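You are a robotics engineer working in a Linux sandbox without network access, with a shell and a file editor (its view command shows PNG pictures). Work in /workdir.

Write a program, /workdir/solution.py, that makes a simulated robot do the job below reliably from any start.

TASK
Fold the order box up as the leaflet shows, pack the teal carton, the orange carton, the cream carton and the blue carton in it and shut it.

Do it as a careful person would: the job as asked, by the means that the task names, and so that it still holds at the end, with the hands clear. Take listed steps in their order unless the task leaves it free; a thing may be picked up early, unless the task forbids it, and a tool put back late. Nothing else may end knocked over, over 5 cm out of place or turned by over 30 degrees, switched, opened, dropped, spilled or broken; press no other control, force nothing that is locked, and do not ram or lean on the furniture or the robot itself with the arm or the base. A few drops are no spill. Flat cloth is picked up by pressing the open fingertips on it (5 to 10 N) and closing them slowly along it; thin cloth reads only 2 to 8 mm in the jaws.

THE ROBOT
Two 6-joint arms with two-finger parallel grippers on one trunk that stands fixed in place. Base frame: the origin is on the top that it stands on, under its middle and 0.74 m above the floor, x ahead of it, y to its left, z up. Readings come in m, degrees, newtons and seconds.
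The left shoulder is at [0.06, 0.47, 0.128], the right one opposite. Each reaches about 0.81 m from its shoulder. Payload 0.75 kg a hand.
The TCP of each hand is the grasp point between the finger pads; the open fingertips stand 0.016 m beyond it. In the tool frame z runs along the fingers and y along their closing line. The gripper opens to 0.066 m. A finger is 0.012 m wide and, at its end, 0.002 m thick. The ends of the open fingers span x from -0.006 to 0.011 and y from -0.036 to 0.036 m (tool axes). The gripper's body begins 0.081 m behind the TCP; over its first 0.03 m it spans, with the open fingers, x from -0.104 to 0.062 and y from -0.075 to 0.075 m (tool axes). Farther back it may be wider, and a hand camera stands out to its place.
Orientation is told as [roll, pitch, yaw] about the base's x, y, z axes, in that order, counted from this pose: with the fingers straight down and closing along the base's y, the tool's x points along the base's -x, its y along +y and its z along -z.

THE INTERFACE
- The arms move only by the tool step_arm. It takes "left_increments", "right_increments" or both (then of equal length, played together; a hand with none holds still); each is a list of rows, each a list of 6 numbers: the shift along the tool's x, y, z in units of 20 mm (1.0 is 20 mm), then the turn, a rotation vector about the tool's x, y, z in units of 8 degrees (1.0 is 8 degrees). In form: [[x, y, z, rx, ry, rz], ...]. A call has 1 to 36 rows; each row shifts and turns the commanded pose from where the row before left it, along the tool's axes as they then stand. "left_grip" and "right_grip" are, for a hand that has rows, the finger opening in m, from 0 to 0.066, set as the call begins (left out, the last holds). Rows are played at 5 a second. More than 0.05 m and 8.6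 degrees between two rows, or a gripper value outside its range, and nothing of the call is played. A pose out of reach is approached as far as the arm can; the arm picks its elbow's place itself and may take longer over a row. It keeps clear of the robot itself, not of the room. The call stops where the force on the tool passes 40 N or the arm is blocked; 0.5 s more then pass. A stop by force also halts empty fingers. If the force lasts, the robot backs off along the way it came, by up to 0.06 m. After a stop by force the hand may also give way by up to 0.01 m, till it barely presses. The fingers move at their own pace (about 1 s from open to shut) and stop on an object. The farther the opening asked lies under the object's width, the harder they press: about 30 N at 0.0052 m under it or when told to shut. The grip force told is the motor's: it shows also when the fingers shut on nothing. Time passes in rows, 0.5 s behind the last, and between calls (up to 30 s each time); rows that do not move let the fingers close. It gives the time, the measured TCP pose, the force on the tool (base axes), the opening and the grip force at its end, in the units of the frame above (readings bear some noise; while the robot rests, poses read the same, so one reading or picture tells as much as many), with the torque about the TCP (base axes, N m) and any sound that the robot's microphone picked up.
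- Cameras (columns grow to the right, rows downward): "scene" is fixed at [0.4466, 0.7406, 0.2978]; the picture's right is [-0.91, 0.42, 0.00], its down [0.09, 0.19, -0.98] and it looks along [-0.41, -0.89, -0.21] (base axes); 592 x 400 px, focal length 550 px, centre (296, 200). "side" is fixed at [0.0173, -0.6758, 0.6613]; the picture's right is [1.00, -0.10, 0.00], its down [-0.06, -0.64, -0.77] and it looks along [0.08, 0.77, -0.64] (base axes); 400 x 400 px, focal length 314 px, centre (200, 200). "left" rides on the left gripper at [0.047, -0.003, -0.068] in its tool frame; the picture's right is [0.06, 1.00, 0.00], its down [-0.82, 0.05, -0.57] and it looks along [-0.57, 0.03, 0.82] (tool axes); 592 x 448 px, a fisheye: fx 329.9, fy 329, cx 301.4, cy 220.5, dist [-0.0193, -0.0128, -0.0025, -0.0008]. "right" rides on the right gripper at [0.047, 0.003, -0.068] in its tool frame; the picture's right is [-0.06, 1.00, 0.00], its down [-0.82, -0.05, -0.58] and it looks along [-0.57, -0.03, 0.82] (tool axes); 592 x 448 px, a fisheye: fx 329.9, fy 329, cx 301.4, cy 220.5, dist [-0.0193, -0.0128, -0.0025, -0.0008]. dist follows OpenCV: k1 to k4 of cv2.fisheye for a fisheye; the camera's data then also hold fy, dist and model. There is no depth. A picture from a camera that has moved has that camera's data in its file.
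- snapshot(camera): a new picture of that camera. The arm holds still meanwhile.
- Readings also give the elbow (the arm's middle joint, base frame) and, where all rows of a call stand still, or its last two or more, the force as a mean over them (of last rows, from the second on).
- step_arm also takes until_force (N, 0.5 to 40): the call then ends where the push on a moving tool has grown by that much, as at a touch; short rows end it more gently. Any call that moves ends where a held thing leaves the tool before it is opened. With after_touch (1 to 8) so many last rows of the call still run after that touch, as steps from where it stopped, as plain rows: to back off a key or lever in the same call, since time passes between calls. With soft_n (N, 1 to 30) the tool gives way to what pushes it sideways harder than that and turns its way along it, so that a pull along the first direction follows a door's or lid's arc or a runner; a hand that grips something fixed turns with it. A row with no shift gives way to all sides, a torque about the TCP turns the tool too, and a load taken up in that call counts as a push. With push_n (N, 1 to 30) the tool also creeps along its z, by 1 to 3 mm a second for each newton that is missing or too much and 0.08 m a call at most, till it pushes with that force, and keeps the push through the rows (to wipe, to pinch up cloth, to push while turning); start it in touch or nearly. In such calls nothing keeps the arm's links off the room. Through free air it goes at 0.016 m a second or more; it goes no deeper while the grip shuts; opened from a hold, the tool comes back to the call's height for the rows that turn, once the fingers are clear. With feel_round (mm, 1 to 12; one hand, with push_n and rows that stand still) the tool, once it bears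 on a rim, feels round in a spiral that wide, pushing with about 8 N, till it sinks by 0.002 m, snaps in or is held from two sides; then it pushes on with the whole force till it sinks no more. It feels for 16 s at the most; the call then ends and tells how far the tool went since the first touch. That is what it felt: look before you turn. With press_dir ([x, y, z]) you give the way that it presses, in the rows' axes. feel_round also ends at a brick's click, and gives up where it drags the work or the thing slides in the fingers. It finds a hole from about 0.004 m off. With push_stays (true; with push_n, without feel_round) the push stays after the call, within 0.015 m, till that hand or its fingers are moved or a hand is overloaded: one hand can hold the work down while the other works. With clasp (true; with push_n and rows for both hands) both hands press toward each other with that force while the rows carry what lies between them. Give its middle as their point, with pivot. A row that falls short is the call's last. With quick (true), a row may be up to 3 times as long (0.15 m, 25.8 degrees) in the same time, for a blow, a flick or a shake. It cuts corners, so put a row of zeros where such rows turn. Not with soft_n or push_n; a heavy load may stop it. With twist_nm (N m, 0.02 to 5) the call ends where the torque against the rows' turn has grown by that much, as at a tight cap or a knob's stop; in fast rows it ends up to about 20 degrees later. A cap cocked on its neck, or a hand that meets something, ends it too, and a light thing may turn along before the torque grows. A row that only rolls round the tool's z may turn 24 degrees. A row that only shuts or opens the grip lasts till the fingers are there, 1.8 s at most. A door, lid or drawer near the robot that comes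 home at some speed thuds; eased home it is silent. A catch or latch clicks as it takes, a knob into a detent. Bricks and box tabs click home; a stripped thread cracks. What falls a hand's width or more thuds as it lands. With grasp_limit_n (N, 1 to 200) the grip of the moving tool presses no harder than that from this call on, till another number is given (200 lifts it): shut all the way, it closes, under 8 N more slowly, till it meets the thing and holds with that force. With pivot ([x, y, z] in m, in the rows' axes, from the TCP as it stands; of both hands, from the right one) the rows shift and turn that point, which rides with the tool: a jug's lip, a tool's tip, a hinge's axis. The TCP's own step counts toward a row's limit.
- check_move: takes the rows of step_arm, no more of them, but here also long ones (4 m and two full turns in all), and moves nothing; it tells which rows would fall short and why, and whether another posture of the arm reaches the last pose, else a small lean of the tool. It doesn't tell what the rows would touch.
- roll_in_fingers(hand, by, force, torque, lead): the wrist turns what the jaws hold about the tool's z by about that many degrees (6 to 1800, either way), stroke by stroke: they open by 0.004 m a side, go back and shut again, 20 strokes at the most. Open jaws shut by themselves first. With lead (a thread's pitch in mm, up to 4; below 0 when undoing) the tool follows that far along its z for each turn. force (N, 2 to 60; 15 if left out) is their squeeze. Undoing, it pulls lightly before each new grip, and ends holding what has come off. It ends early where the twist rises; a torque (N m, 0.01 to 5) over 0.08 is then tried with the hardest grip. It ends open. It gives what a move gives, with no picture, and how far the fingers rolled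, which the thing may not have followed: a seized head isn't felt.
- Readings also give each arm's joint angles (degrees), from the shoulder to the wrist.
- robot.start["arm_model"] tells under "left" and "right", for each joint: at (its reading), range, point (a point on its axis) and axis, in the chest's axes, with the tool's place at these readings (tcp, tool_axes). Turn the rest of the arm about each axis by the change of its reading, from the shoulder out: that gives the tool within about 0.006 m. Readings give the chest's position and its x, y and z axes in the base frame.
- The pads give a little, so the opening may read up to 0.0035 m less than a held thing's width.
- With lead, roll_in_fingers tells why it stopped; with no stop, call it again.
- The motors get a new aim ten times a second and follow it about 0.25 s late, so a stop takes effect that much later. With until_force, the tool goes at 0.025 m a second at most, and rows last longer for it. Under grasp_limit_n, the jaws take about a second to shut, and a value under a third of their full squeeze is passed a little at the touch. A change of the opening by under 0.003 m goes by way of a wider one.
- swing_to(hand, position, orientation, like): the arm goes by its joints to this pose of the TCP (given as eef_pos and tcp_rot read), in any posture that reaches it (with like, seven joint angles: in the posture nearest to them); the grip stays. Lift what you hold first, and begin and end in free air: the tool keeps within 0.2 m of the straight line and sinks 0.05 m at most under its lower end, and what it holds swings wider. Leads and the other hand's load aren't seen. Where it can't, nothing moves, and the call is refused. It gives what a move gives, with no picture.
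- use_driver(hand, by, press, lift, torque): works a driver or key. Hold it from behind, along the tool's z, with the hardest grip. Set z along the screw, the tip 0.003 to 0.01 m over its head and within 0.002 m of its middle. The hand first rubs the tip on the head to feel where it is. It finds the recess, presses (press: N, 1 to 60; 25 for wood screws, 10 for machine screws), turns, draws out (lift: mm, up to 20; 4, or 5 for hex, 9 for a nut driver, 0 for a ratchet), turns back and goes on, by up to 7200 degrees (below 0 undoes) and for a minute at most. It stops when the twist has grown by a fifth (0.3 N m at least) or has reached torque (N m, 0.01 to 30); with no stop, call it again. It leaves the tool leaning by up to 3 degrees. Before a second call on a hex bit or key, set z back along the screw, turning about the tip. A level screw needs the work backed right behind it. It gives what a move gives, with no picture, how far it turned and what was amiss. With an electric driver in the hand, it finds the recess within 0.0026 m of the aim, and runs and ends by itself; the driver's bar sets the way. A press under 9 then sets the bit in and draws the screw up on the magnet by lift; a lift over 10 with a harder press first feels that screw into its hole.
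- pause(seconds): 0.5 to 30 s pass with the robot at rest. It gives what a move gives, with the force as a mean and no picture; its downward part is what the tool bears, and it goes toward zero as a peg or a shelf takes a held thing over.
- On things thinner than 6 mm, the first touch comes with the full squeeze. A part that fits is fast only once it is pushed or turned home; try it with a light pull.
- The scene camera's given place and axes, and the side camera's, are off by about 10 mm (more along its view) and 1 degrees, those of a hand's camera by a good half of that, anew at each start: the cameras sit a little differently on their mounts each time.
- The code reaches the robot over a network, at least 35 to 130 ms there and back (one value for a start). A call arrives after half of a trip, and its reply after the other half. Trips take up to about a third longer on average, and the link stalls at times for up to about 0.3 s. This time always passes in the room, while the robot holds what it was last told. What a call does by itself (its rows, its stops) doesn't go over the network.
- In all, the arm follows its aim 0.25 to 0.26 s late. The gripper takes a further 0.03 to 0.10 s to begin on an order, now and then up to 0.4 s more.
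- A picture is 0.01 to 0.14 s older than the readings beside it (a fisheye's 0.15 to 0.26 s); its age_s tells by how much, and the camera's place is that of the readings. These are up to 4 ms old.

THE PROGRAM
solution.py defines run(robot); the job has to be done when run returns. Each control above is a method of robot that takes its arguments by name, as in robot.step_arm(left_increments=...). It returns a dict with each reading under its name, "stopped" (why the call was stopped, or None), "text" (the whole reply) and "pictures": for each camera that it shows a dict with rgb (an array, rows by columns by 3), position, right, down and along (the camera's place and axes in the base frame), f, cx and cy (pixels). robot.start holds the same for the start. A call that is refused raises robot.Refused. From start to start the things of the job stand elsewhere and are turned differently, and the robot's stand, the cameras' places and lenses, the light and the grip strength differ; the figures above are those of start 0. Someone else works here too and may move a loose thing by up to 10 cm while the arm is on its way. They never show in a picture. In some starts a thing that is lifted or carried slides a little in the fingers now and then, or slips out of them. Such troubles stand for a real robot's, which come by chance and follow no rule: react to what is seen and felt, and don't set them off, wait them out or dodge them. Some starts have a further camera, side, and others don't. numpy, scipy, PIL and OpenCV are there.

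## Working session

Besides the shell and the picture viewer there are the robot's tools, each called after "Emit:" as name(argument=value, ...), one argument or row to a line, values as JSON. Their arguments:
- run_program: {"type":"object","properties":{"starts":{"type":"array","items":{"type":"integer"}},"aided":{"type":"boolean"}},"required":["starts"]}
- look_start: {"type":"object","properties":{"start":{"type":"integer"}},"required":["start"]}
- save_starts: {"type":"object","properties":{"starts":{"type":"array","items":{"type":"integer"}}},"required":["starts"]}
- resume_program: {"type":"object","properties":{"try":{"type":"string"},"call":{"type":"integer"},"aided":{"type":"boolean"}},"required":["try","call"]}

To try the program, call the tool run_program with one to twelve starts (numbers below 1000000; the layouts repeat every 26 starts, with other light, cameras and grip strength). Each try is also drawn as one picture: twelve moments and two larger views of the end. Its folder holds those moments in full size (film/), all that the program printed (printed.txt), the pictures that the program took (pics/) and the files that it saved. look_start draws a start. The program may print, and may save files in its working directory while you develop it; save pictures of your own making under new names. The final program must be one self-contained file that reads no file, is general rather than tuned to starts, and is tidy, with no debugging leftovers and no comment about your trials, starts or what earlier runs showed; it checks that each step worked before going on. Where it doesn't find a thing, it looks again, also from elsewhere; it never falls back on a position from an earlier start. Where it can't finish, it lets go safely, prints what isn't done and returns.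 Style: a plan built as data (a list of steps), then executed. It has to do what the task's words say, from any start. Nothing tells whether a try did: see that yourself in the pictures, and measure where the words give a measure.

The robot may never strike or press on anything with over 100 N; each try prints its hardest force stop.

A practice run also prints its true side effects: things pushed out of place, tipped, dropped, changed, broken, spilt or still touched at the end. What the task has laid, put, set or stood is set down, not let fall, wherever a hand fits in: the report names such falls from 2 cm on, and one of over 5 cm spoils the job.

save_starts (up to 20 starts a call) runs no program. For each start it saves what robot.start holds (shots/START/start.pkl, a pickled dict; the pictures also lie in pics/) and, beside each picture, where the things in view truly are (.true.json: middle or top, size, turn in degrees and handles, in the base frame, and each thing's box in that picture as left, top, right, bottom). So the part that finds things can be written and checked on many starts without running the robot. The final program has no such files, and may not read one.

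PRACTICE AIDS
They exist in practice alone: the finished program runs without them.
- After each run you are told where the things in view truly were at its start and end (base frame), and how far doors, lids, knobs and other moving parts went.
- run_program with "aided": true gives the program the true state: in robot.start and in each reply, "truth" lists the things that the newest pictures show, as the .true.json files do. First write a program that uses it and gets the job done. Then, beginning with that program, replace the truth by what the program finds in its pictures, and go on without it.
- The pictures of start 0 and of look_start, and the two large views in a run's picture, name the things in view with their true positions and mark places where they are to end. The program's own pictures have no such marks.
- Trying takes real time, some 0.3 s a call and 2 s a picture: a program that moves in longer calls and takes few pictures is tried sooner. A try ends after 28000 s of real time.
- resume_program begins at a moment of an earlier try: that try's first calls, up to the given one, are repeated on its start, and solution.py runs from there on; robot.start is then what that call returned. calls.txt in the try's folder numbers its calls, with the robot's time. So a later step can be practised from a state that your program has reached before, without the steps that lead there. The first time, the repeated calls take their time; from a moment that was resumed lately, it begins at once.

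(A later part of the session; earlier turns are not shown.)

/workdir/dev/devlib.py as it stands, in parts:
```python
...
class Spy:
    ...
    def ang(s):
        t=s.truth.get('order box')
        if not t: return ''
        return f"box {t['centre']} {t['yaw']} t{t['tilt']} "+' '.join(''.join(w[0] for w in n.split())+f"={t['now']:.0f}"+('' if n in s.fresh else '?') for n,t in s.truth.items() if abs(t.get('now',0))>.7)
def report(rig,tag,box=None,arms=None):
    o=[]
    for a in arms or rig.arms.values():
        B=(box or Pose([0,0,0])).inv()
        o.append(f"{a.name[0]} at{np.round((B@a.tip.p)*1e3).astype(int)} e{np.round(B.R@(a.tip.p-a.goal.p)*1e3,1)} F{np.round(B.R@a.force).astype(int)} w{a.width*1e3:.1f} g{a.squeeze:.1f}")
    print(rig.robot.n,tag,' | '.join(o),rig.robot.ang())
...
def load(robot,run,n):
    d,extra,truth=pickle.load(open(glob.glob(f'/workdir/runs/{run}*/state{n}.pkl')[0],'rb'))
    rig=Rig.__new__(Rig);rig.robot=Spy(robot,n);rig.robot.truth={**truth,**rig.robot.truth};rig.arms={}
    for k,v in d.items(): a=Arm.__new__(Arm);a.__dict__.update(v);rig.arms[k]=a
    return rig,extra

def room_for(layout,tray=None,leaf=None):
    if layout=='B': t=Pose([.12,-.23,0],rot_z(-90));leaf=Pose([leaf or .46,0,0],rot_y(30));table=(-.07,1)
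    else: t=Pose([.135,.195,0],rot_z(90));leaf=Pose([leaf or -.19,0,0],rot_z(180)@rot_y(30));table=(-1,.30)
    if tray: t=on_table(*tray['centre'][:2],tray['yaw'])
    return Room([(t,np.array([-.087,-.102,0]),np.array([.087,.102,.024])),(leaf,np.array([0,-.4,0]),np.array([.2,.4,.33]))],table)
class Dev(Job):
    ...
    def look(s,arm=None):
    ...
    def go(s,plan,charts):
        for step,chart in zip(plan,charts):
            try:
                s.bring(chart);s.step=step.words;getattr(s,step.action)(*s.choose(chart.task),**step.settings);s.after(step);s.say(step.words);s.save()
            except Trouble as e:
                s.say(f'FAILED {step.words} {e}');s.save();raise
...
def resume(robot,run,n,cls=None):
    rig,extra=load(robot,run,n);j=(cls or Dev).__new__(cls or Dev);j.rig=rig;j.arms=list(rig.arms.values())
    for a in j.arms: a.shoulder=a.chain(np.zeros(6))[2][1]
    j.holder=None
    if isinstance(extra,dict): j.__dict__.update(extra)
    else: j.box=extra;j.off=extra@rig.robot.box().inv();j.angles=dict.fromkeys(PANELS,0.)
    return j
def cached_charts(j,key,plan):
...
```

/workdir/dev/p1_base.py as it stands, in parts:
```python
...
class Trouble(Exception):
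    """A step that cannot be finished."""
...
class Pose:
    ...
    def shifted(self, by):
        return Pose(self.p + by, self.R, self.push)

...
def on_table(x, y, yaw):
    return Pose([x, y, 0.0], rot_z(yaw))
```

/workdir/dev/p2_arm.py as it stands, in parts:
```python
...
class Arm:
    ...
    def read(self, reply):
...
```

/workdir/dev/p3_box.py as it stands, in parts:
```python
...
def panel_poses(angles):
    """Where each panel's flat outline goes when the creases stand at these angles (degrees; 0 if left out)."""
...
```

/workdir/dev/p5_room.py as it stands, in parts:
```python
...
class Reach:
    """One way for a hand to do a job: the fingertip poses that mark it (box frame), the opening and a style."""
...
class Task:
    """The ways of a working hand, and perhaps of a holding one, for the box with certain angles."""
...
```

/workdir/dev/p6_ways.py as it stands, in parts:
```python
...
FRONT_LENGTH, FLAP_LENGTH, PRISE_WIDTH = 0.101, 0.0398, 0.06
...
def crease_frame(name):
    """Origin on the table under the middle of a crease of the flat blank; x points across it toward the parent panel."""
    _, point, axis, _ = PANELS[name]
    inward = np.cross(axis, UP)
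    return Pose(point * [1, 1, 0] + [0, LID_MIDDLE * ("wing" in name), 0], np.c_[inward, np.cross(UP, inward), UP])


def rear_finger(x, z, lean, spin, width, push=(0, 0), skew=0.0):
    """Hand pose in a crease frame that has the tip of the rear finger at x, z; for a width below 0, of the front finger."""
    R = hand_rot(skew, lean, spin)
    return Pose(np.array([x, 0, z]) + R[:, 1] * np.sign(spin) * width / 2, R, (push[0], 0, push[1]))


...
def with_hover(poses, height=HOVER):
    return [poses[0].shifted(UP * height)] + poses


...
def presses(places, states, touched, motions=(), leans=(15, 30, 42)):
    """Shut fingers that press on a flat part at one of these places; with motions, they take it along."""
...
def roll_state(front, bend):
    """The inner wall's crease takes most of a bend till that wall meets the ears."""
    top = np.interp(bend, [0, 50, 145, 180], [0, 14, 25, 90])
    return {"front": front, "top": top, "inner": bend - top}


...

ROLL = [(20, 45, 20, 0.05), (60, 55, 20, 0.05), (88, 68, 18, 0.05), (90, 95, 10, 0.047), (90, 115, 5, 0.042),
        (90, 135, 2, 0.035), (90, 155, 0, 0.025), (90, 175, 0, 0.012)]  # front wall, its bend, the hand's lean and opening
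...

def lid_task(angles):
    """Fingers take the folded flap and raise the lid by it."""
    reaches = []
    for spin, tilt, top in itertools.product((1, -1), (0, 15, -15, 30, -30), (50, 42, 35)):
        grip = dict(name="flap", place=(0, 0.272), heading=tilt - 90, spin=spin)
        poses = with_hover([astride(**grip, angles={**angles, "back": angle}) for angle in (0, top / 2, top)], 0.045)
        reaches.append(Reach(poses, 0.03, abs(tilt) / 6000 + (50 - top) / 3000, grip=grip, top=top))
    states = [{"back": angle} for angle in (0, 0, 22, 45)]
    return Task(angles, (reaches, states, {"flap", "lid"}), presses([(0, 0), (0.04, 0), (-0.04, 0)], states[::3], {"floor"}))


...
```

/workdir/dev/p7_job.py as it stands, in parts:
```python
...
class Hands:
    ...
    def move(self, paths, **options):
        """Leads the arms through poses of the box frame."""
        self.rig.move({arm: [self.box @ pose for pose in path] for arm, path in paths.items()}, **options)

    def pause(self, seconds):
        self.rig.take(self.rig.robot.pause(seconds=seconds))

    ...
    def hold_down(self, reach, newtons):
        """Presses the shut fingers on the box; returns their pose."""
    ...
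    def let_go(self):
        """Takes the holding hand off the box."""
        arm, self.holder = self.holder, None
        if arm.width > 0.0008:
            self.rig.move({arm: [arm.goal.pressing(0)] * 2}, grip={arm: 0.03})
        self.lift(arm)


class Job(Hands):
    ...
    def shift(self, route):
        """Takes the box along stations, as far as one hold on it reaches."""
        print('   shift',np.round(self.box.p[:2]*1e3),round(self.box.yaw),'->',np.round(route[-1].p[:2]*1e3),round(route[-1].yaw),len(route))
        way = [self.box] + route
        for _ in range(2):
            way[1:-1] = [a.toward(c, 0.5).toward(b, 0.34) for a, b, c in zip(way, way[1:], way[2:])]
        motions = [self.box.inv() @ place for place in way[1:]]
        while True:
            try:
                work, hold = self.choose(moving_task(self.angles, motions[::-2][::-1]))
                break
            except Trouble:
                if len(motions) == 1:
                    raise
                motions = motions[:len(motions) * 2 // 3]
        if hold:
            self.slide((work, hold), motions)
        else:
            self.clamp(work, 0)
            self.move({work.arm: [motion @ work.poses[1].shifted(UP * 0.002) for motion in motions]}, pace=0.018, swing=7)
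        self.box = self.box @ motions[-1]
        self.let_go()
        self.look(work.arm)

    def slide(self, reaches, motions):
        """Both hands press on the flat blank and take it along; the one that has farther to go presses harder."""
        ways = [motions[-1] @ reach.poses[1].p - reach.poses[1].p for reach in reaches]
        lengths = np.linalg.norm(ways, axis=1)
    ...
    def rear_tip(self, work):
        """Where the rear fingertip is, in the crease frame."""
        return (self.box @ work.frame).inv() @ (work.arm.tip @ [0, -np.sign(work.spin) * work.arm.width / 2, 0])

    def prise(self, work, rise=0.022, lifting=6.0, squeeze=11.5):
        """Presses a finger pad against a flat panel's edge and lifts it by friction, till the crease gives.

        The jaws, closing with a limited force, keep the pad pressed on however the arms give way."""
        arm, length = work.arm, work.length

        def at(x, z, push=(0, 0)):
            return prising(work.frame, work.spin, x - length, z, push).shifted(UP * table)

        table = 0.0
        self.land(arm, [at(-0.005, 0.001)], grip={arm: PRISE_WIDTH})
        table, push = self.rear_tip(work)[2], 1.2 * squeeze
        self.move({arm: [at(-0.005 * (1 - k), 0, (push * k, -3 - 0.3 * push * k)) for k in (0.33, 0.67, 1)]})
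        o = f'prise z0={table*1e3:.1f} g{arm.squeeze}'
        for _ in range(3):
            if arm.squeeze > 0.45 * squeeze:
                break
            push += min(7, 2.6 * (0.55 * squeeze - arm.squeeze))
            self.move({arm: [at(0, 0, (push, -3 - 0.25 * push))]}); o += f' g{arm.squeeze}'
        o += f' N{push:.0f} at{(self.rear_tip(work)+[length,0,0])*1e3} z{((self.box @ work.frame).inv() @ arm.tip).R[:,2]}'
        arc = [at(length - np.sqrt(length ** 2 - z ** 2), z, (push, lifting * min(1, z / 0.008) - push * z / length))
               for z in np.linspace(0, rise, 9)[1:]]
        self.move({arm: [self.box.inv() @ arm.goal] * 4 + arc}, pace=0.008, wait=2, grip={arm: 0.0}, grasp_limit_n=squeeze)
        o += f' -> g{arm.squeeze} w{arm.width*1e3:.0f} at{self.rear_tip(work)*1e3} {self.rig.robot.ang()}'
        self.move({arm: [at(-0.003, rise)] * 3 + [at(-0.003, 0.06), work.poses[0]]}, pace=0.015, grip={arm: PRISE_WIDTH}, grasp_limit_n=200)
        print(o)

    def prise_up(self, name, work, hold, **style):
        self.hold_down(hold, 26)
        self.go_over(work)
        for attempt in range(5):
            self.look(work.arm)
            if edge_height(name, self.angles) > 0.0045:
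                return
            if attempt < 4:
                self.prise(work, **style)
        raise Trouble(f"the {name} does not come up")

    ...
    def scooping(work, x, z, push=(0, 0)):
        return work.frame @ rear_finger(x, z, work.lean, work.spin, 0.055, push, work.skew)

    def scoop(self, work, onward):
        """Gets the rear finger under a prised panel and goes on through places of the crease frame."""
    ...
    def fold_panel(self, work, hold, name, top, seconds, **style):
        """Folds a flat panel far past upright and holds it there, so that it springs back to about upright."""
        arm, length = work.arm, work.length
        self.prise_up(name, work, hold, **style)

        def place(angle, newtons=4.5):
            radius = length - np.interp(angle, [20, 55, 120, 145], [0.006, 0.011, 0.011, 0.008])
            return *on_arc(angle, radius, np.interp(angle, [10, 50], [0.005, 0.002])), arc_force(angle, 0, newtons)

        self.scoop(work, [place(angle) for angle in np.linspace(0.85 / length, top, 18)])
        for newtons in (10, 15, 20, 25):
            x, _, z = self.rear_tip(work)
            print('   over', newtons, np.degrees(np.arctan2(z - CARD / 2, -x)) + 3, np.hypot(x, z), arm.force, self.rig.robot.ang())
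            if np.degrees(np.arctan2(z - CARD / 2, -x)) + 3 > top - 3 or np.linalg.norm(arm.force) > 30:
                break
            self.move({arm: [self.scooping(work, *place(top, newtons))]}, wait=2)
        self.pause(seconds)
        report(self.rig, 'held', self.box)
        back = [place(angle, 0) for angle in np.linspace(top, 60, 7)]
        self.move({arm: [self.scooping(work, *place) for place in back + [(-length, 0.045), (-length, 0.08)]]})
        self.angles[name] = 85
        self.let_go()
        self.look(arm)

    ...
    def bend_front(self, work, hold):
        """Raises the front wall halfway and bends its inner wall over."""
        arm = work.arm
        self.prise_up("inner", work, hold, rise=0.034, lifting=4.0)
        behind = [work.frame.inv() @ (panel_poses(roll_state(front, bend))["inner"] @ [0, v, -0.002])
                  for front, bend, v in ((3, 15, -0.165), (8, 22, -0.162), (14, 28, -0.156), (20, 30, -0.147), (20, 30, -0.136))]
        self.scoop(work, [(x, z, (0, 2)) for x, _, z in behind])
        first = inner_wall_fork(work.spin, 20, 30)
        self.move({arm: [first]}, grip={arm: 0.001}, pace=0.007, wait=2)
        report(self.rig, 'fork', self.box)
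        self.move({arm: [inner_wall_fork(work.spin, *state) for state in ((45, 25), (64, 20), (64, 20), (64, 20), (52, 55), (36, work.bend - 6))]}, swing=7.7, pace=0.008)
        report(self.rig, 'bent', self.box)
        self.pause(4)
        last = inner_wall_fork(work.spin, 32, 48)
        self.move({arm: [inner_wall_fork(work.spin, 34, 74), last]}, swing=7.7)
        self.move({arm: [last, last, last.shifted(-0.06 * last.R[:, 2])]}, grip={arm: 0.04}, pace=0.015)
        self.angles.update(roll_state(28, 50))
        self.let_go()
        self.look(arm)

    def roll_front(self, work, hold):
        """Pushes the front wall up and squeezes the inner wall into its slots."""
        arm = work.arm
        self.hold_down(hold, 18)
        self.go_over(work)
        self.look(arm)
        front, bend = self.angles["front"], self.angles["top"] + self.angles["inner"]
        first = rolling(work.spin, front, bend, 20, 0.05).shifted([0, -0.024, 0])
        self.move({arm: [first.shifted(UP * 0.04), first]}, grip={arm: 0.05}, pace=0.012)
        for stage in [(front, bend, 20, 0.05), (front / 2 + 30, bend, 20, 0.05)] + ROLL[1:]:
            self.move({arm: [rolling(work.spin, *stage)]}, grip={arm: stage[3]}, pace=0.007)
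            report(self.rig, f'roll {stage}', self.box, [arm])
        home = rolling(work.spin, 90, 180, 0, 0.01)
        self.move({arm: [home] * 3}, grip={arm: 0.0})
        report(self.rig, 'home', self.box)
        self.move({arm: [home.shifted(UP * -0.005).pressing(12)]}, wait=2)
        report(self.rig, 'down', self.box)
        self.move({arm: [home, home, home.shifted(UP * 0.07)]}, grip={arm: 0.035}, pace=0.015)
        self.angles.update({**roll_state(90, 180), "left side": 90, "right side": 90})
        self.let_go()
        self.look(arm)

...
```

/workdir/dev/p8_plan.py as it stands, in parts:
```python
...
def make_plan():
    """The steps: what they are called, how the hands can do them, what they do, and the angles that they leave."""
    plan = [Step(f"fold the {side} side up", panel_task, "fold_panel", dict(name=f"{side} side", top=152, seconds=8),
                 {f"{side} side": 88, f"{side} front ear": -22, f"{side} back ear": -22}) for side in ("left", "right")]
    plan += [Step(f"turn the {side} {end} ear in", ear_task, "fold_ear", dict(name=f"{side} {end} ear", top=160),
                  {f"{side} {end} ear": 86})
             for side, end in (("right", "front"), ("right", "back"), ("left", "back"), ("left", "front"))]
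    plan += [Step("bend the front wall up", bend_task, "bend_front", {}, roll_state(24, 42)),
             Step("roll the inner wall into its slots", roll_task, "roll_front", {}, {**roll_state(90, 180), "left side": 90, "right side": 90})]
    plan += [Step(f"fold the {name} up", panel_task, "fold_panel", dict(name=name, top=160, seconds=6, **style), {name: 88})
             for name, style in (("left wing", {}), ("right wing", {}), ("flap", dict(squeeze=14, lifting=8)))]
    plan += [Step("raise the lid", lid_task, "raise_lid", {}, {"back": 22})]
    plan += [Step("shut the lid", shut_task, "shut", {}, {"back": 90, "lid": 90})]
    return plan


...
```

```bash
cd /workdir && cut -c1-280 runs/041_start24/printed.txt | head -120
```

```text
   shift [160. 116.] -100 -> [180. 140.] -110 1
   use room 20 l c0 [  0 -30   3] z[ 0.  0. -1.] x[-1.  0.  0.] q5 49 || r c3 [ 50 200   3] z[-0.3  0.  -1. ] x[ 0.  1. -0.] q5 54 gap 34
   use room 20 l c7 [-115    0    4] z[ 0.1  0.  -1. ] x[-0. -1. -0.] q5 40 || r c8 [13  0  3] z[-0.6  0.3 -0.7] x[-0.5 -0.9 -0. ] q5 37 gap 23
prise z0=1.1 g4.0 g6.4 N20 at[ 1.88 -1.61  1.28] z[ 0.15 -0.   -0.99] -> g10.4 w53 at[-40.54  -0.49  19.26] box [0.179, 0.127, 0.001] -107.0 t0 ls=23
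prise z0=0.9 g5.1 g6.3 N17 at[ 1.31 -1.32  1.23] z[ 0.15 -0.   -0.99] -> g10.1 w52 at[-40.53  -0.94  21.86] box [0.179, 0.127, 0.001] -107.0 t0 ls=32
56 land -0.2 l at[-133  -13   19] e[-0.9 -0.9  1.8] F[-4 -1 14] w54.2 g0.0 box [0.179, 0.127, 0.002] -107.0 t0 ls=12
57 top l at[-54 -11  42] e[-8.9  1.5  2.1] F[-18  -9  18] w54.1 g0.0 | r at[13 -1  3] e[ 2.9 -1.3 -0.6] F[ 2 -1 28] w0.0 g22.9 box [0.179, 0.127, 0.001] -107.0 t0 lbe=-18 ls=144 lfe=-18
   over 10 141.06924959559905 0.0353006199564501 [-3.7 19.8 17.7] box [0.179, 0.127, 0.001] -107.0 t0 lbe=-18 ls=144 lfe=-18
   over 15 148.66305339799197 0.0347565550329615 [-0.7 14.9 14.7] box [0.18, 0.127, 0.001] -107.0 t0 lbe=-44 ls=152 lfe=-44
   over 20 155.24305276596834 0.03428222079233808 [-1.2 11.9  9.5] box [0.18, 0.127, 0.001] -107.0 t0 lbe=-69 ls=158 lfe=-69
60 held l at[-49 -11  34] e[-4.   1.3 -5.5] F[-11  -3  10] w54.9 g0.0 | r at[13 -1  3] e[ 3.  -1.3 -0.5] F[ 4  0 30] w0.0 g23.2 box [0.18, 0.126, 0.001] -107.0 t0 lbe=-72 ls=159 lfe=-73
## 63 fold the left side up box [0.179, 0.128, 0.002] -107.0 t0 lbe=-41 ls=94 lfe=-40
STATE 63
   shift [174. 128.] -107 -> [280. 120.] 110 15
   use room 20 l c0 [-94   0  28] z[-0.1  0.  -1. ] x[ 0. -1.  0.] q5 55 None
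   use room 12 l c2 [115   0   4] z[-0.1  0.  -1. ] x[ 0.  1. -0.] q5 25 || r c5 [-13   0   3] z[ 0.5  0.  -0.9] x[0.9 0.  0.5] q5 52 gap 18
prise z0=1.1 g5.0 g6.6 N17 at[ 1.88 -1.23  1.17] z[ 0.16  0.   -0.99] -> g9.2 w52 at[-38.59  -0.25  20.07] box [0.284, 0.115, 0.001] 109.0 t0 lbe=-40 ls=94 lfe=-40 fw=1 rs=24 rfe=1
84 land 0.4 l at[129   6  20] e[-0.   1.6  2.4] F[13  4 22] w54.0 g0.0 box [0.284, 0.115, 0.001] 109.0 t0 lbe=-40 ls=94 lfe=-40 fw=1 rs=6 rfe=1
85 top l at[48  3 40] e[ 6.8 -1.2  0.6] F[30  5 21] w55.0 g1.0 | r at[-10   2   5] e[-0.9  1.3 -0.6] F[-2  0 30] w0.0 g22.9 box [0.284, 0.115, 0.001] 109.0 t0 lbe=-40 ls=94 lfe=-40 rbe=-23 rs=146 rfe=-23
   over 10 145.34363694938403 0.03571762588708944 [-14.5  26.3  20.6] box [0.284, 0.115, 0.001] 109.0 t0 lbe=-40 ls=94 lfe=-40 rbe=-23 rs=146 rfe=-23
86 held l at[44  3 37] e[ 2.8 -1.5 -2.7] F[13  2  7] w54.9 g1.5 | r at[-10   2   5] e[-1.1  1.5 -0.9] F[-3  0 30] w0.0 g23.2 box [0.284, 0.115, 0.001] 109.0 t0 lbe=-40 ls=94 lfe=-40 rbe=-58 rs=154 rfe=-58
## 89 fold the right side up box [0.285, 0.116, 0.002] 109.0 t0 lbe=-40 ls=94 lfe=-40 rbe=-31 rs=91 rfe=-31
STATE 89
   use room 20 l c0 [  98 -104   34] z[-0.  0. -1.] x[0. 1. 0.] q5 54 || r c5 [  0 170   3] z[ 0.2 -0.1 -1. ] x[ 0.5  0.9 -0. ] q5 48 gap 40
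96 ear l at[ 86 -37  33] e[ 0.9 -1.8 -1.5] F[-8 -4  0] w2.2 g32.8 | r at[ -1 171   3] e[-0.8  0.5 -0.5] F[ 0  0 18] w0.0 g23.6 box [0.286, 0.118, 0.002] 111.0 t0 lbe=-40? ls=94? lfe=-40? rbe=-31 rs=88 rfe=157
## 101 turn the right front ear in box [0.286, 0.118, 0.002] 110.0 t0 lbe=-40? ls=94? lfe=-40? rbe=-31? rs=89 rfe=87
STATE 101
   shift [281. 117.] 110 -> [320. 180.] 160 5
   use room 20 l c0 [-95   0  28] z[-0.1  0.  -1. ] x[0. 1. 0.] q5 60 None
   use room 17 l c4 [ 98 104  34] z[-0.   0.3 -1. ] x[-0.  -1.  -0.3] q5 37 || r c10 [  0 170   3] z[ 0.3 -0.6 -0.7] x[ 0.9  0.5 -0. ] q5 30 gap 19
116 ear l at[88 36 34] e[ 2.8  1.6 -0.8] F[ 6 -6  0] w2.5 g32.9 | r at[  6 169   2] e[ 5.7 -1.  -0.9] F[ 1  1 15] w0.0 g23.2 box [0.318, 0.19, 0.002] 160.0 t0 lbe=-40 ls=94? lfe=-40? fw=1 rbe=152 rs=88 rfe=87
## 121 turn the right back ear in box [0.318, 0.19, 0.002] 160.0 t0 lbe=-40 ls=94 lfe=-40? fw=1? rbe=85 rs=90 rfe=87
STATE 121
   use room 20 l c0 [-98 104  34] z[ 0.  0. -1.] x[0. 1. 0.] q5 69 || r c7 [  0 170   3] z[-0.4 -0.2 -0.9] x[ 0.5 -0.9 -0. ] q5 55 gap 24
129 ear l at[-83  41  34] e[ 2.3  6.5 -0.2] F[12  0 -1] w3.6 g33.3 | r at[  1 171   3] e[ 1.6 -0.1 -0.3] F[-1 -1 17] w0.0 g23.0 box [0.317, 0.191, 0.003] 160.0 t0 lbe=151 ls=86 lfe=-36 l=2 bw=-2 fw=1 rbe=85 rs=90? rfe=87?
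## 134 turn the left back ear in box [0.315, 0.192, 0.002] 161.0 t0 lbe=85 ls=88 lfe=-36 l=1 bw=-1 fw=1? rbe=85 rs=90 rfe=87?
STATE 134
   use room 20 l c0 [ -98 -104   34] z[ 0.  0. -1.] x[ 0. -1.  0.] q5 64 || r c5 [  0 170   3] z[ 0.2 -0.1 -1. ] x[ 0.8 -0.5  0.3] q5 63 gap 40
142 ear l at[-83 -38  34] e[ 2.5 -3.5 -0.3] F[13 -7  1] w2.1 g33.5 | r at[ -2 172   3] e[-1.3  0.7 -0.7] F[ 1  2 16] w0.0 g23.2 box [0.313, 0.192, 0.002] 162.0 t0 lbe=85 ls=86 lfe=155 fw=1 rbe=85? rs=90? rfe=87?
## 147 turn the left front ear in box [0.313, 0.192, 0.002] 162.0 t0 lbe=85 ls=88 lfe=85 rbe=85? rs=90? rfe=87?
STATE 147
   use room 16 l c7 [   0 -143    4] z[ 0.   0.1 -1. ] x[ 1. -0. -0.] q5 49 || r c8 [30 30  3] z[ 0.3 -0.6 -0.7] x[-0.9 -0.5 -0. ] q5 40 gap 19
prise z0=0.2 g4.5 g5.6 N19 at[ 0.55 -1.21  0.44] z[ 0.15 -0.   -0.99] -> g8.1 w44 at[-85.63  -0.46  33.27] box [0.312, 0.19, 0.001] 161.0 t0 lbe=85 ls=88 lfe=85 wt=22 iw=22 rbe=85 rs=90 rfe=87
159 land -0.4 l at[   0 -156   19] e[ 0.2 -0.   1.6] F[ 1 -2 10] w54.7 g0.1 box [0.312, 0.19, 0.001] 161.0 t0 lbe=85 ls=88 lfe=85 wt=6 iw=6 rbe=85 rs=90 rfe=87
160 top l at[  -1 -117   45] e[-0.9 -6.5  1.5] F[-1 -5  4] w55.6 g1.6 | r at[29 30  3] e[ 0.3  1.5 -1. ] F[-2 -4 27] w0.0 g23.5 box [0.312, 0.19, 0.001] 161.0 t0 lbe=85 ls=88 lfe=85 fw=16 wt=15 iw=13 rbe=85 rs=90 rfe=87
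161 fork l at[   0 -130   29] e[-0.4 -0.8  0.5] F[-1  1  4] w1.8 g33.2 | r at[29 30  3] e[ 0.2  1.3 -1. ] F[-2 -3 27] w0.0 g23.0 box [0.312, 0.19, 0.001] 161.0 t0 lbe=85 ls=88 lfe=85 fw=20 wt=15 iw=14 rbe=85 rs=90 rfe=87
162 bent l at[  -1 -109   46] e[-1.4  1.9  1.8] F[ 5 -3  3] w2.0 g33.3 | r at[29 30  3] e[ 0.3  1.3 -1. ] F[-2 -3 27] w0.0 g22.9 box [0.311, 0.19, 0.001] 162.0 t0 lbe=85 ls=87 lfe=86 fw=36 wt=27 iw=51 rbe=85 rs=90 rfe=88
## 167 bend the front wall up box [0.311, 0.19, 0.002] 162.0 t0 lbe=85 ls=87 lfe=86 fw=26 wt=12 iw=27 rbe=85 rs=90 rfe=88
STATE 167
   use room 20 l c0 [   0 -188   36] z[ 0.   0.3 -0.9] x[ 1. -0. -0.] q5 53 || r c9 [  0 100   3] z[-0.3 -0.4 -0.9] x[ 0.4  0.7 -0.5] q5 42 gap 31
174 roll (25.3, 39.6, 20, 0.05) l at[   0 -160   40] e[ 0.4 -3.7  0.1] F[-7 -5  0] w49.7 g0.1 box [0.312, 0.191, 0.002] 162.0 t0 lbe=85 ls=87? lfe=86 fw=22 wt=18 iw=39 rbe=85 rs=90? rfe=88
175 roll (42.65, 39.6, 20, 0.05) l at[   0 -141   54] e[ 0.5 -1.8 -2.3] F[ 1 -3 -7] w49.7 g0.0 box [0.312, 0.191, 0.002] 162.0 t0 lbe=85 ls=87? lfe=86 fw=37 wt=18 iw=37 rbe=85 rs=90? rfe=88
176 roll (60, 55, 20, 0.05) l at[   0 -114   68] e[ 0.4 -4.1 -0.7] F[ 1 -4 -4] w49.5 g0.1 box [0.312, 0.191, 0.002] 162.0 t1 lbe=85 ls=87? lfe=86 fw=59 wt=18 iw=36 rbe=85 rs=90? rfe=88
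177 roll (88, 68, 18, 0.05) l at[  0 -69  65] e[ 0.  -5.6  0.4] F[ 8 -5  1] w49.7 g0.0 box [0.312, 0.191, 0.002] 162.0 t0 lbe=85 ls=87 lfe=90 fw=90 wt=20 iw=38 rbe=85 rs=90? rfe=90
178 roll (90, 95, 10, 0.047) l at[ -1 -60  52] e[-1.  -3.4  1.5] F[ 7 -4  4] w47.1 g0.0 box [0.312, 0.191, 0.002] 162.0 t0 lbe=85 ls=87 lfe=90 fw=90 wt=34 iw=57 rbe=85 rs=90? rfe=90
179 roll (90, 115, 5, 0.042) l at[ -2 -57  43] e[-2.1 -0.6  2.4] F[ 8 -4  5] w42.1 g0.6 box [0.312, 0.191, 0.002] 162.0 t0 lbe=85 ls=87 lfe=90 fw=90 wt=42 iw=68 rbe=85 rs=90? rfe=90
180 roll (90, 135, 2, 0.035) l at[ -4 -57  35] e[-3.6  2.6  4.3] F[ 3 -1  6] w35.4 g0.6 box [0.312, 0.191, 0.002] 162.0 t0 lbe=85 ls=87 lfe=90 fw=90 wt=43 iw=84 rbe=85 rs=90? rfe=90
181 roll (90, 155, 0, 0.025) l at[ -3 -62  26] e[-2.8  1.   2.8] F[-2  1  8] w24.3 g1.7 box [0.312, 0.191, 0.002] 161.0 t0 lbe=85 ls=88 lfe=90 fw=88 wt=41 iw=111 rbe=85 rs=90? rfe=90
182 roll (90, 175, 0, 0.012) l at[ -3 -66  21] e[-3.   0.1  5.7] F[ 0  2 10] w12.9 g6.1 box [0.312, 0.191, 0.002] 161.0 t0 lbe=85 ls=88 lfe=90 fw=90 wt=46 iw=124 rbe=85 rs=90? rfe=90
183 home l at[ -3 -68  19] e[-3.1  0.2  5.1] F[-1  2 11] w8.1 g27.7 | r at[  2 100   5] e[ 1.5 -1.2 -0.8] F[-1 -7 18] w0.0 g23.8 box [0.312, 0.191, 0.002] 161.0 t0 lbe=85 ls=88 lfe=90 fw=91 wt=57 iw=122 rbe=85 rs=90? rfe=90
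184 down l at[ -3 -68  18] e[-2.8  0.3  9.4] F[ 3  0 35] w8.1 g28.1 | r at[  2 100   5] e[ 1.5 -1.1 -0.9] F[ 1 -7 18] w0.0 g23.6 box [0.312, 0.191, 0.002] 161.0 t0 lbe=85 ls=88 lfe=90 fw=90 wt=60 iw=120 rbe=85 rs=90? rfe=90
## 187 roll the inner wall into its slots box [0.312, 0.191, 0.002] 161.0 t0 lbe=85 ls=88 lfe=87 fw=51 wt=29 iw=68 rbe=85 rs=90? rfe=89
STATE 187
   shift [308. 190.] 161 -> [340. 200.] 150 2
   use room 20 l c0 [-97   0  28] z[ 0.  0. -1.] x[0. 1. 0.] q5 68 None
   use room 16 r c0 [-102  190    4] z[ 0.1  0.  -1. ] x[-0.  1. -0.] q5 74 || l c8 [ 18 190   3] z[-0.7  0.  -0.7] x[ 0.  1. -0.] q5 34 gap 24
  !! 205 ['stopped in row 3 (left hand): the force on the tool passed its limit at 40 N (the readings are from after the stop); the commanded pose is now the measured one']
## 205 FAILED fold the left wing up a move was cut short: stopped in row 3 (left hand): the force on the tool passed its limit at 40 N (the readings are from after the stop); the commanded pose is now the measured one box [0.343, 0.202, 0.002] 150.0 t0 lbe=85 llw=7 ls=88 lfe=87 f
STATE 205
Traceback (most recent call last):
  File "solution.py", line 9, in run
    script(j)
    ~~~~~~^^^
  File "solution.py", line 5, in script
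    j.go(plan[first:last],charts[first:last])
    ~~~~^^^^^^^^^^^^^^^^^^^^^^^^^^^^^^^^^^^^^
  File "/workdir/dev/devlib.py", line 65, in go
    s.bring(chart);s.step=step.words;getattr(s,step.action)(*s.choose(chart.task),**step.settings);s.after(step);s.say(step.words);s.save()
                                     ~~~~~~~~~~~~~~~~~~~~~~^^^^^^^^^^^^^^^^^^^^^^^^^^^^^^^^^^^^^^^
  File "/workdir/dev/p7_job.py", line 218, in fold_panel
    self.prise_up(name, work, hold, **style)
    ~~~~~~~~~~~~~^^^^^^^^^^^^^^^^^^^^^^^^^^^
  File "/workdir/dev/p7_job.py", line 198, in prise_up
    self.prise(work, **style)
    ~~~~~~~~~~^^^^^^^^^^^^^^^
  File "/workdir/dev/p7_job.py", line 187, in prise
    self.move({arm: [at(-0.003, rise)] * 3 + [at(-0.003, 0.06), work.poses[0]]}, pace=0.015, grip={arm: PRISE_WIDTH}, grasp_limit_n=200)
    ~~~~~~~~~^^^^^^^^^^^^^^^^^^^^^^^^^^^^^^^^^^^^^^^^^^^^^^^^^^^^^^^^^^^^^^^^^^^^^^^^^^^^^^^^^^^^^^^^^^^^^^^^^^^^^^^^^^^^^^^^^^^^^^^^^^^
  File "/workdir/dev/p7_job.py", line 15, in move
    self.rig.move({arm: [self.box @ pose for pose in path] for arm, path in paths.items()}, **options)
    ~~~~~~~~~~~~~^^^^^^^^^^^^^^^^^^^^^^^^^^^^^^^^^^^^^^^^^^^^^^^^^^^^^^^^^^^^^^^^^^^^^^^^^^^^^^^^^^^^^
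  File "/workdir/dev/p2_arm.py", line 189, in move
    self.play({arm: plan[first:first + 36] for arm, plan in plans.items()}, grip or {}, options)
    ~~~~~~~~~^^^^^^^^^^^^^^^^^^^^^^^^^^^^^^^^^^^^^^^^^^^^^^^^^^^^^^^^^^^^^^^^^^^^^^^^^^^^^^^^^^^
  File "/workdir/dev/p2_arm.py", line 207, in play
    raise Trouble(f"a move was cut short: {reply['stopped'] or 'out of reach'}")
devlib.Trouble: a move was cut short: stopped in row 3 (left hand): the force on the tool passed its limit at 40 N (the readings are from after the stop); the commanded pose is now the measured one
```

View /workdir/runs/041_start24/film.png

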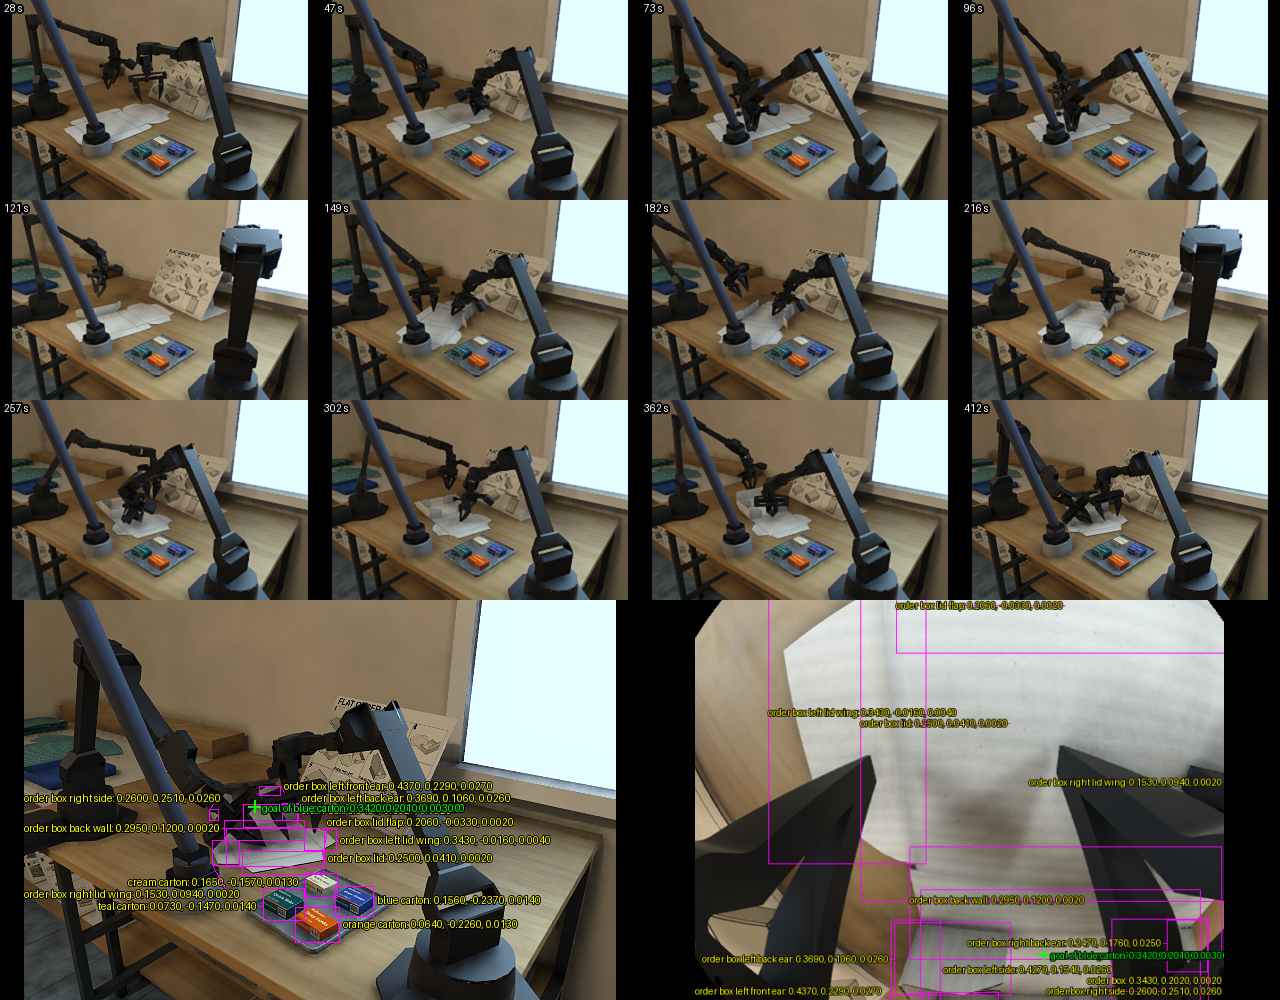

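```bash
cd /workdir
python3 - <<'EOF'
import pickle,numpy as np
np.set_printoptions(precision=1,suppress=True,linewidth=200)
L=pickle.load(open('/workdir/runs/041_start24/log.pkl','rb'))
for n,d in L:
    if n>=195: print(n,*[f"{k[0]} F{v['F']} push{v['push']} e{v['e']*1e3} w{v['w']*1e3:.0f} g{v['g']} q5 {np.degrees(v['q'][4]):.0f}|" for k,v in d.items()])
EOF
```

```text
195 l F[-0.8 -0.2 -4.1] push[0. 0. 0.] e[ 2.1  2.7 -4.3] w30 g0.1 q5 81| r F[6.  3.3 3. ] push[0. 0. 0.] e[  -4.5 -492.9  130.6] w0 g23.3 q5 86|
196 l F[ 2.  -9.4 -3.9] push[0. 0. 0.] e[-195.3 -103.1  -30.9] w30 g0.1 q5 -38| r F[5.1 4.3 3.5] push[0. 0. 0.] e[-0.1  0.4  1. ] w0 g23.7 q5 86|
197 l F[ 0.7 -0.3 10.2] push[ 0.  0. -1.] e[ 0.7 -0.3  4.3] w0 g25.7 q5 -34| r F[4.  3.1 3.7] push[0. 0. 0.] e[-0.4  0.4  0.7] w0 g23.5 q5 86|
198 l F[ 3.2 -5.5 20.4] push[  0.   0. -26.] e[ 0.5  0.2 -0.8] w0 g25.4 q5 -34| r F[3.2 2.6 2.8] push[0. 0. 0.] e[-0.5  0.4  0.6] w0 g23.4 q5 86|
199 l F[ 4.2 -5.3 20.5] push[  0.   0. -26.] e[ 0.4  0.3 -0.9] w0 g26.2 q5 -34| r F[ -9.1 -12.4  -1. ] push[0. 0. 0.] e[  61.3  387.2 -130.3] w0 g23.0 q5 81|
201 l F[ 2.7 -5.4 21.2] push[  0.   0. -26.] e[ 0.4  0.2 -0.6] w0 g25.7 q5 -34| r F[1.1 1.8 6.2] push[ 0.  0. -1.] e[ 1.1 -0.1  0.3] w59 g0.0 q5 71|
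202 l F[ 3.6 -4.6 21.1] push[  0.   0. -26.] e[ 0.4  0.3 -0.6] w0 g26.0 q5 -34| r F[17.4  5.3 10.6] push[-11.9   7.   -7.1] e[0.1 0.5 0.2] w61 g4.4 q5 71|
203 l F[ 1.9 -5.3 22.2] push[  0.   0. -26.] e[ 0.3  0.4 -0.7] w0 g25.1 q5 -34| r F[21.2  2.3 12.1] push[-16.2   9.5  -7.7] e[-0.6  1.4  0.3] w61 g6.3 q5 71|
204 l F[-0.7 -1.9 27. ] push[  0.   0. -26.] e[-1.9  1.4 -1. ] w0 g26.1 q5 -34| r F[ 10.2 -19.1   3.1] push[-16.2   9.5  -4.4] e[ 7.4 -4.6 -2.7] w43 g8.5 q5 73|
205 l F[-0.8  2.1  1.1] push[  0.   0. -26.] e[-2.8  1.4 -0.4] w0 g25.4 q5 -34| r F[ 3.8  7.2 -0.2] push[0. 0. 0.] e[-33.6  20.1 -57.8] w60 g0.0 q5 73|
```

```bash
cd /workdir && python3 - <<'EOF'
s=open('dev/p7_job.py').read()
s=s.replace("def prise(self, work, rise=0.022, lifting=6.0, squeeze=11.5):","def prise(self, work, lifting=6.0, squeeze=11.5):")
s=s.replace("""        arm, length = work.arm, work.length

        def at(x, z, push=(0, 0)):""","""        arm, length, rise = work.arm, work.length, min(0.58 * work.length, 0.036)

        def at(x, z, push=(0, 0)):""")
s=s.replace("rise=0.034, lifting=4.0","lifting=4.0")
s=s.replace("""        self.move({arm: [at(-0.003, rise)] * 3 + [at(-0.003, 0.06), work.poses[0]]}, pace=0.015, grip={arm: PRISE_WIDTH}, grasp_limit_n=200)
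""","""        self.move({arm: [at(0, rise), at(-0.003, 0.06), work.poses[0]]}, pace=0.015, grip={arm: min(arm.width + 0.005, OPEN)}, grasp_limit_n=200)
""")
s=s.replace("self.hold_down(hold, 26)","self.hold_down(hold, 23)")
a=s.index("        self.scoop(work, [place(angle) for angle in np.linspace(0.85");b=s.index("        self.pause(seconds)")
s=s[:a]+'''        self.scoop(work, [place(angle) for angle in np.linspace(0.85 / length, top - 12, 16)])
        for angle, newtons in ((top - 6, 5), (top, 6), (top, 10), (top, 15), (top, 20)):
            x, _, z = self.rear_tip(work)
            print('   over', newtons, np.degrees(np.arctan2(z - CARD / 2, -x)) + 6, np.hypot(x, z), arm.force, self.rig.robot.ang())
            if np.degrees(np.arctan2(z - CARD / 2, -x)) + 6 > top - 3:
                break
            if np.linalg.norm(arm.force) > 27:
                self.pause(2)
            self.move({arm: [self.scooping(work, *place(angle, newtons))]}, wait=2)
'''+s[b:]
a=s.index('        front, bend = self.angles["front"]');b=s.index('        self.angles.update({**roll_state(90, 180)')
s=s[:a]+'''        found = [self.angles[name] for name in ("front", "top", "inner")]
        first = rolling(work.spin, *found, *ROLL[0][3:])
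        self.move({arm: [first.shifted([0, -0.024, 0.04]), first.shifted([0, -0.024, 0]), first]}, grip={arm: ROLL[0][5]}, pace=0.012)
        for stage in [(found[0] / 2 + 30, *found[1:], *ROLL[0][3:])] + ROLL[1:]:
            self.move({arm: [rolling(work.spin, *stage)]}, grip={arm: stage[5]}, pace=0.007)
            report(self.rig, f'roll {stage}', self.box, [arm])
        home = rolling(work.spin, *ROLL[-1])
        self.move({arm: [home] * 3}, grip={arm: 0.0})
        report(self.rig, 'home', self.box)
        self.move({arm: [home, home, home.shifted(UP * 0.07)]}, grip={arm: 0.035}, pace=0.015)
'''+s[b:]
s=s.replace('''        self.let_go()
        self.look(arm)

    def raise_lid''','''        self.let_go()
        self.look(arm)
        if self.angles["front"] < 80:
            raise Trouble("the inner wall has not caught")

    def raise_lid''')
open('dev/p7_job.py','w').write(s)
s=open('dev/p6_ways.py').read()
a=s.index('ROLL = [');b=s.index('def lid_task')
s=s[:a]+'''# Pressing near the wall's top folds its narrow top panel first, so that the tabs come in low and drop into their slots.
# Angles of the three creases; the finger's distance from the last one, the hand's lean, its opening and its push.
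ROLL = [(24, 12, 30, 0.02, 20, 0.05, 0), (60, 18, 38, 0.018, 20, 0.045, 0), (88, 22, 42, 0.014, 15, 0.036, 2),
        (90, 50, 42, 0.014, 10, 0.032, 8), (90, 90, 42, 0.016, 6, 0.028, 12), (90, 88, 60, 0.022, 3, 0.023, 10),
        (90, 80, 85, 0.028, 0, 0.017, 6), (90, 90, 90, 0.032, 0, 0.01, 4)]


def rolling(spin, front, top, inner, distance, lean, width, newtons):
    """Hand pose with the front finger on the back of the inner wall."""
    frame = crease_frame("front")
    point = panel_poses({"front": front, "top": top, "inner": inner})["inner"] @ (PANELS["inner"][1] - [0, distance, CARD / 2])
    x, _, z = frame.inv() @ point
    return frame @ rear_finger(x, z, lean, spin, -width, (0, -newtons))


def roll_task(angles):
    """Fingers push the front wall up, roll the inner wall over the ears and squeeze it home."""
    reaches = [Reach(with_hover([rolling(spin, *ROLL[i]).shifted([0, -0.03 * (i == 0), 0]) for i in (0, 2, 4, 7)], 0.04), 0.05, spin=spin)
               for spin in (90, -90)]
    states = [dict(zip(("front", "top", "inner"), ROLL[i])) for i in (0, 0, 2, 4, 7)]
    return Task(angles, (reaches, states, {"front", "top", "inner", "floor"}),
                presses([(0, 0.04), (0.035, 0.04), (-0.035, 0.04), (0, 0.1)], states[::2], {"floor", "back"}))


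'''+s[b:]
open('dev/p6_ways.py','w').write(s)
s=open('dev/p8_plan.py').read()
s=s.replace('{f"{side} side": 88, f"{side} front ear": -22, f"{side} back ear": -22}','{f"{side} side": 90, f"{side} front ear": -32, f"{side} back ear": -32}')
open('dev/p8_plan.py','w').write(s)
EOF
cat > solution.py <<'EOF'
import sys; sys.path.insert(0,'/workdir/dev')
import devlib; from devlib import *
def script(j,first=0,last=99):
    j.room=room_for('B',dict(centre=[.116,-.192],yaw=-96),.49);plan=make_plan();charts=cached_charts(j,24,plan)
    j.go(plan[first:last],charts[first:last])
def run(robot):
    j=resume(robot,'041_start24',167)
    script(j,7)
if __name__=='__main__':
    from fake import Dry
    j=Dry(24);j.box=on_table(.307,.19,162)
    for s in make_plan()[:7]: j.angles.update(s.result)
    script(j,7)
EOF
OMP_NUM_THREADS=1 python3 solution.py 2>&1 | grep -v over | cut -c1-200 | tail -52
```

```text
   use room 20 l c0 [   0 -184   34] z[ 0.   0.3 -0.9] x[ 1. -0. -0.] q5 53 || r c9 [  0 100   3] z[-0.  -0.5 -0.9] x[ 0.   0.9 -0.5] q5 33 gap 40
## 18 roll the inner wall into its slots t=27 cpu=118
   shift [307. 190.] 162 -> [340. 200.] 150 2
   use room 20 l c0 [  0 -68  25] z[ 0.  0. -1.] x[ 1. -0.  0.] q5 54 None
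   use room 16 r c0 [-102  190    4] z[ 0.1  0.  -1. ] x[-0.  1. -0.] q5 74 || l c8 [ 18 190   3] z[-0.7  0.  -0.7] x[ 0.  1. -0.] q5 34 gap 24
## 38 fold the left wing up t=74 cpu=118
   use room 11 l c9 [102 190   4] z[-0.1  0.  -1. ] x[ 0. -1. -0.] q5 47 || r c8 [-18 190   3] z[ 0.7  0.  -0.7] x[-0.  1. -0.] q5 77 gap 24
## 52 fold the right wing up t=113 cpu=119
   use room 19 r c7 [  0 263   4] z[ 0.  -0.1 -1. ] x[-1.  0. -0.] q5 33 || l c8 [  0 143   3] z[ 0.   0.7 -0.7] x[-1.  0. -0.] q5 50 gap 24
## 68 fold the flap up t=154 cpu=119
   shift [340. 200.] 150 -> [320. 100.] 90 6
   use room 20 l c0 [  0 -68  25] z[ 0.  0. -1.] x[ 1. -0.  0.] q5 57 None
   use room 20 l c5 [  0 253  21] z[-0.3 -0.  -1. ] x[ 1.  -0.  -0.3] q5 35 || r c3 [0 0 3] z[ 0.5  0.  -0.9] x[0.9 0.  0.5] q5 43 gap 21
## 83 raise the lid t=189 cpu=120
   use room 13 l c2 [  0 263  54] z[-0.3 -0.8 -0.5] x[ 0.2  0.5 -0.9] q5 52 || r c6 [-70 -68  25] z[ 0.7  0.  -0.7] x[ 0.7 -0.   0.7] q5 37 gap 24
## 104 shut the lid t=229 cpu=120
```

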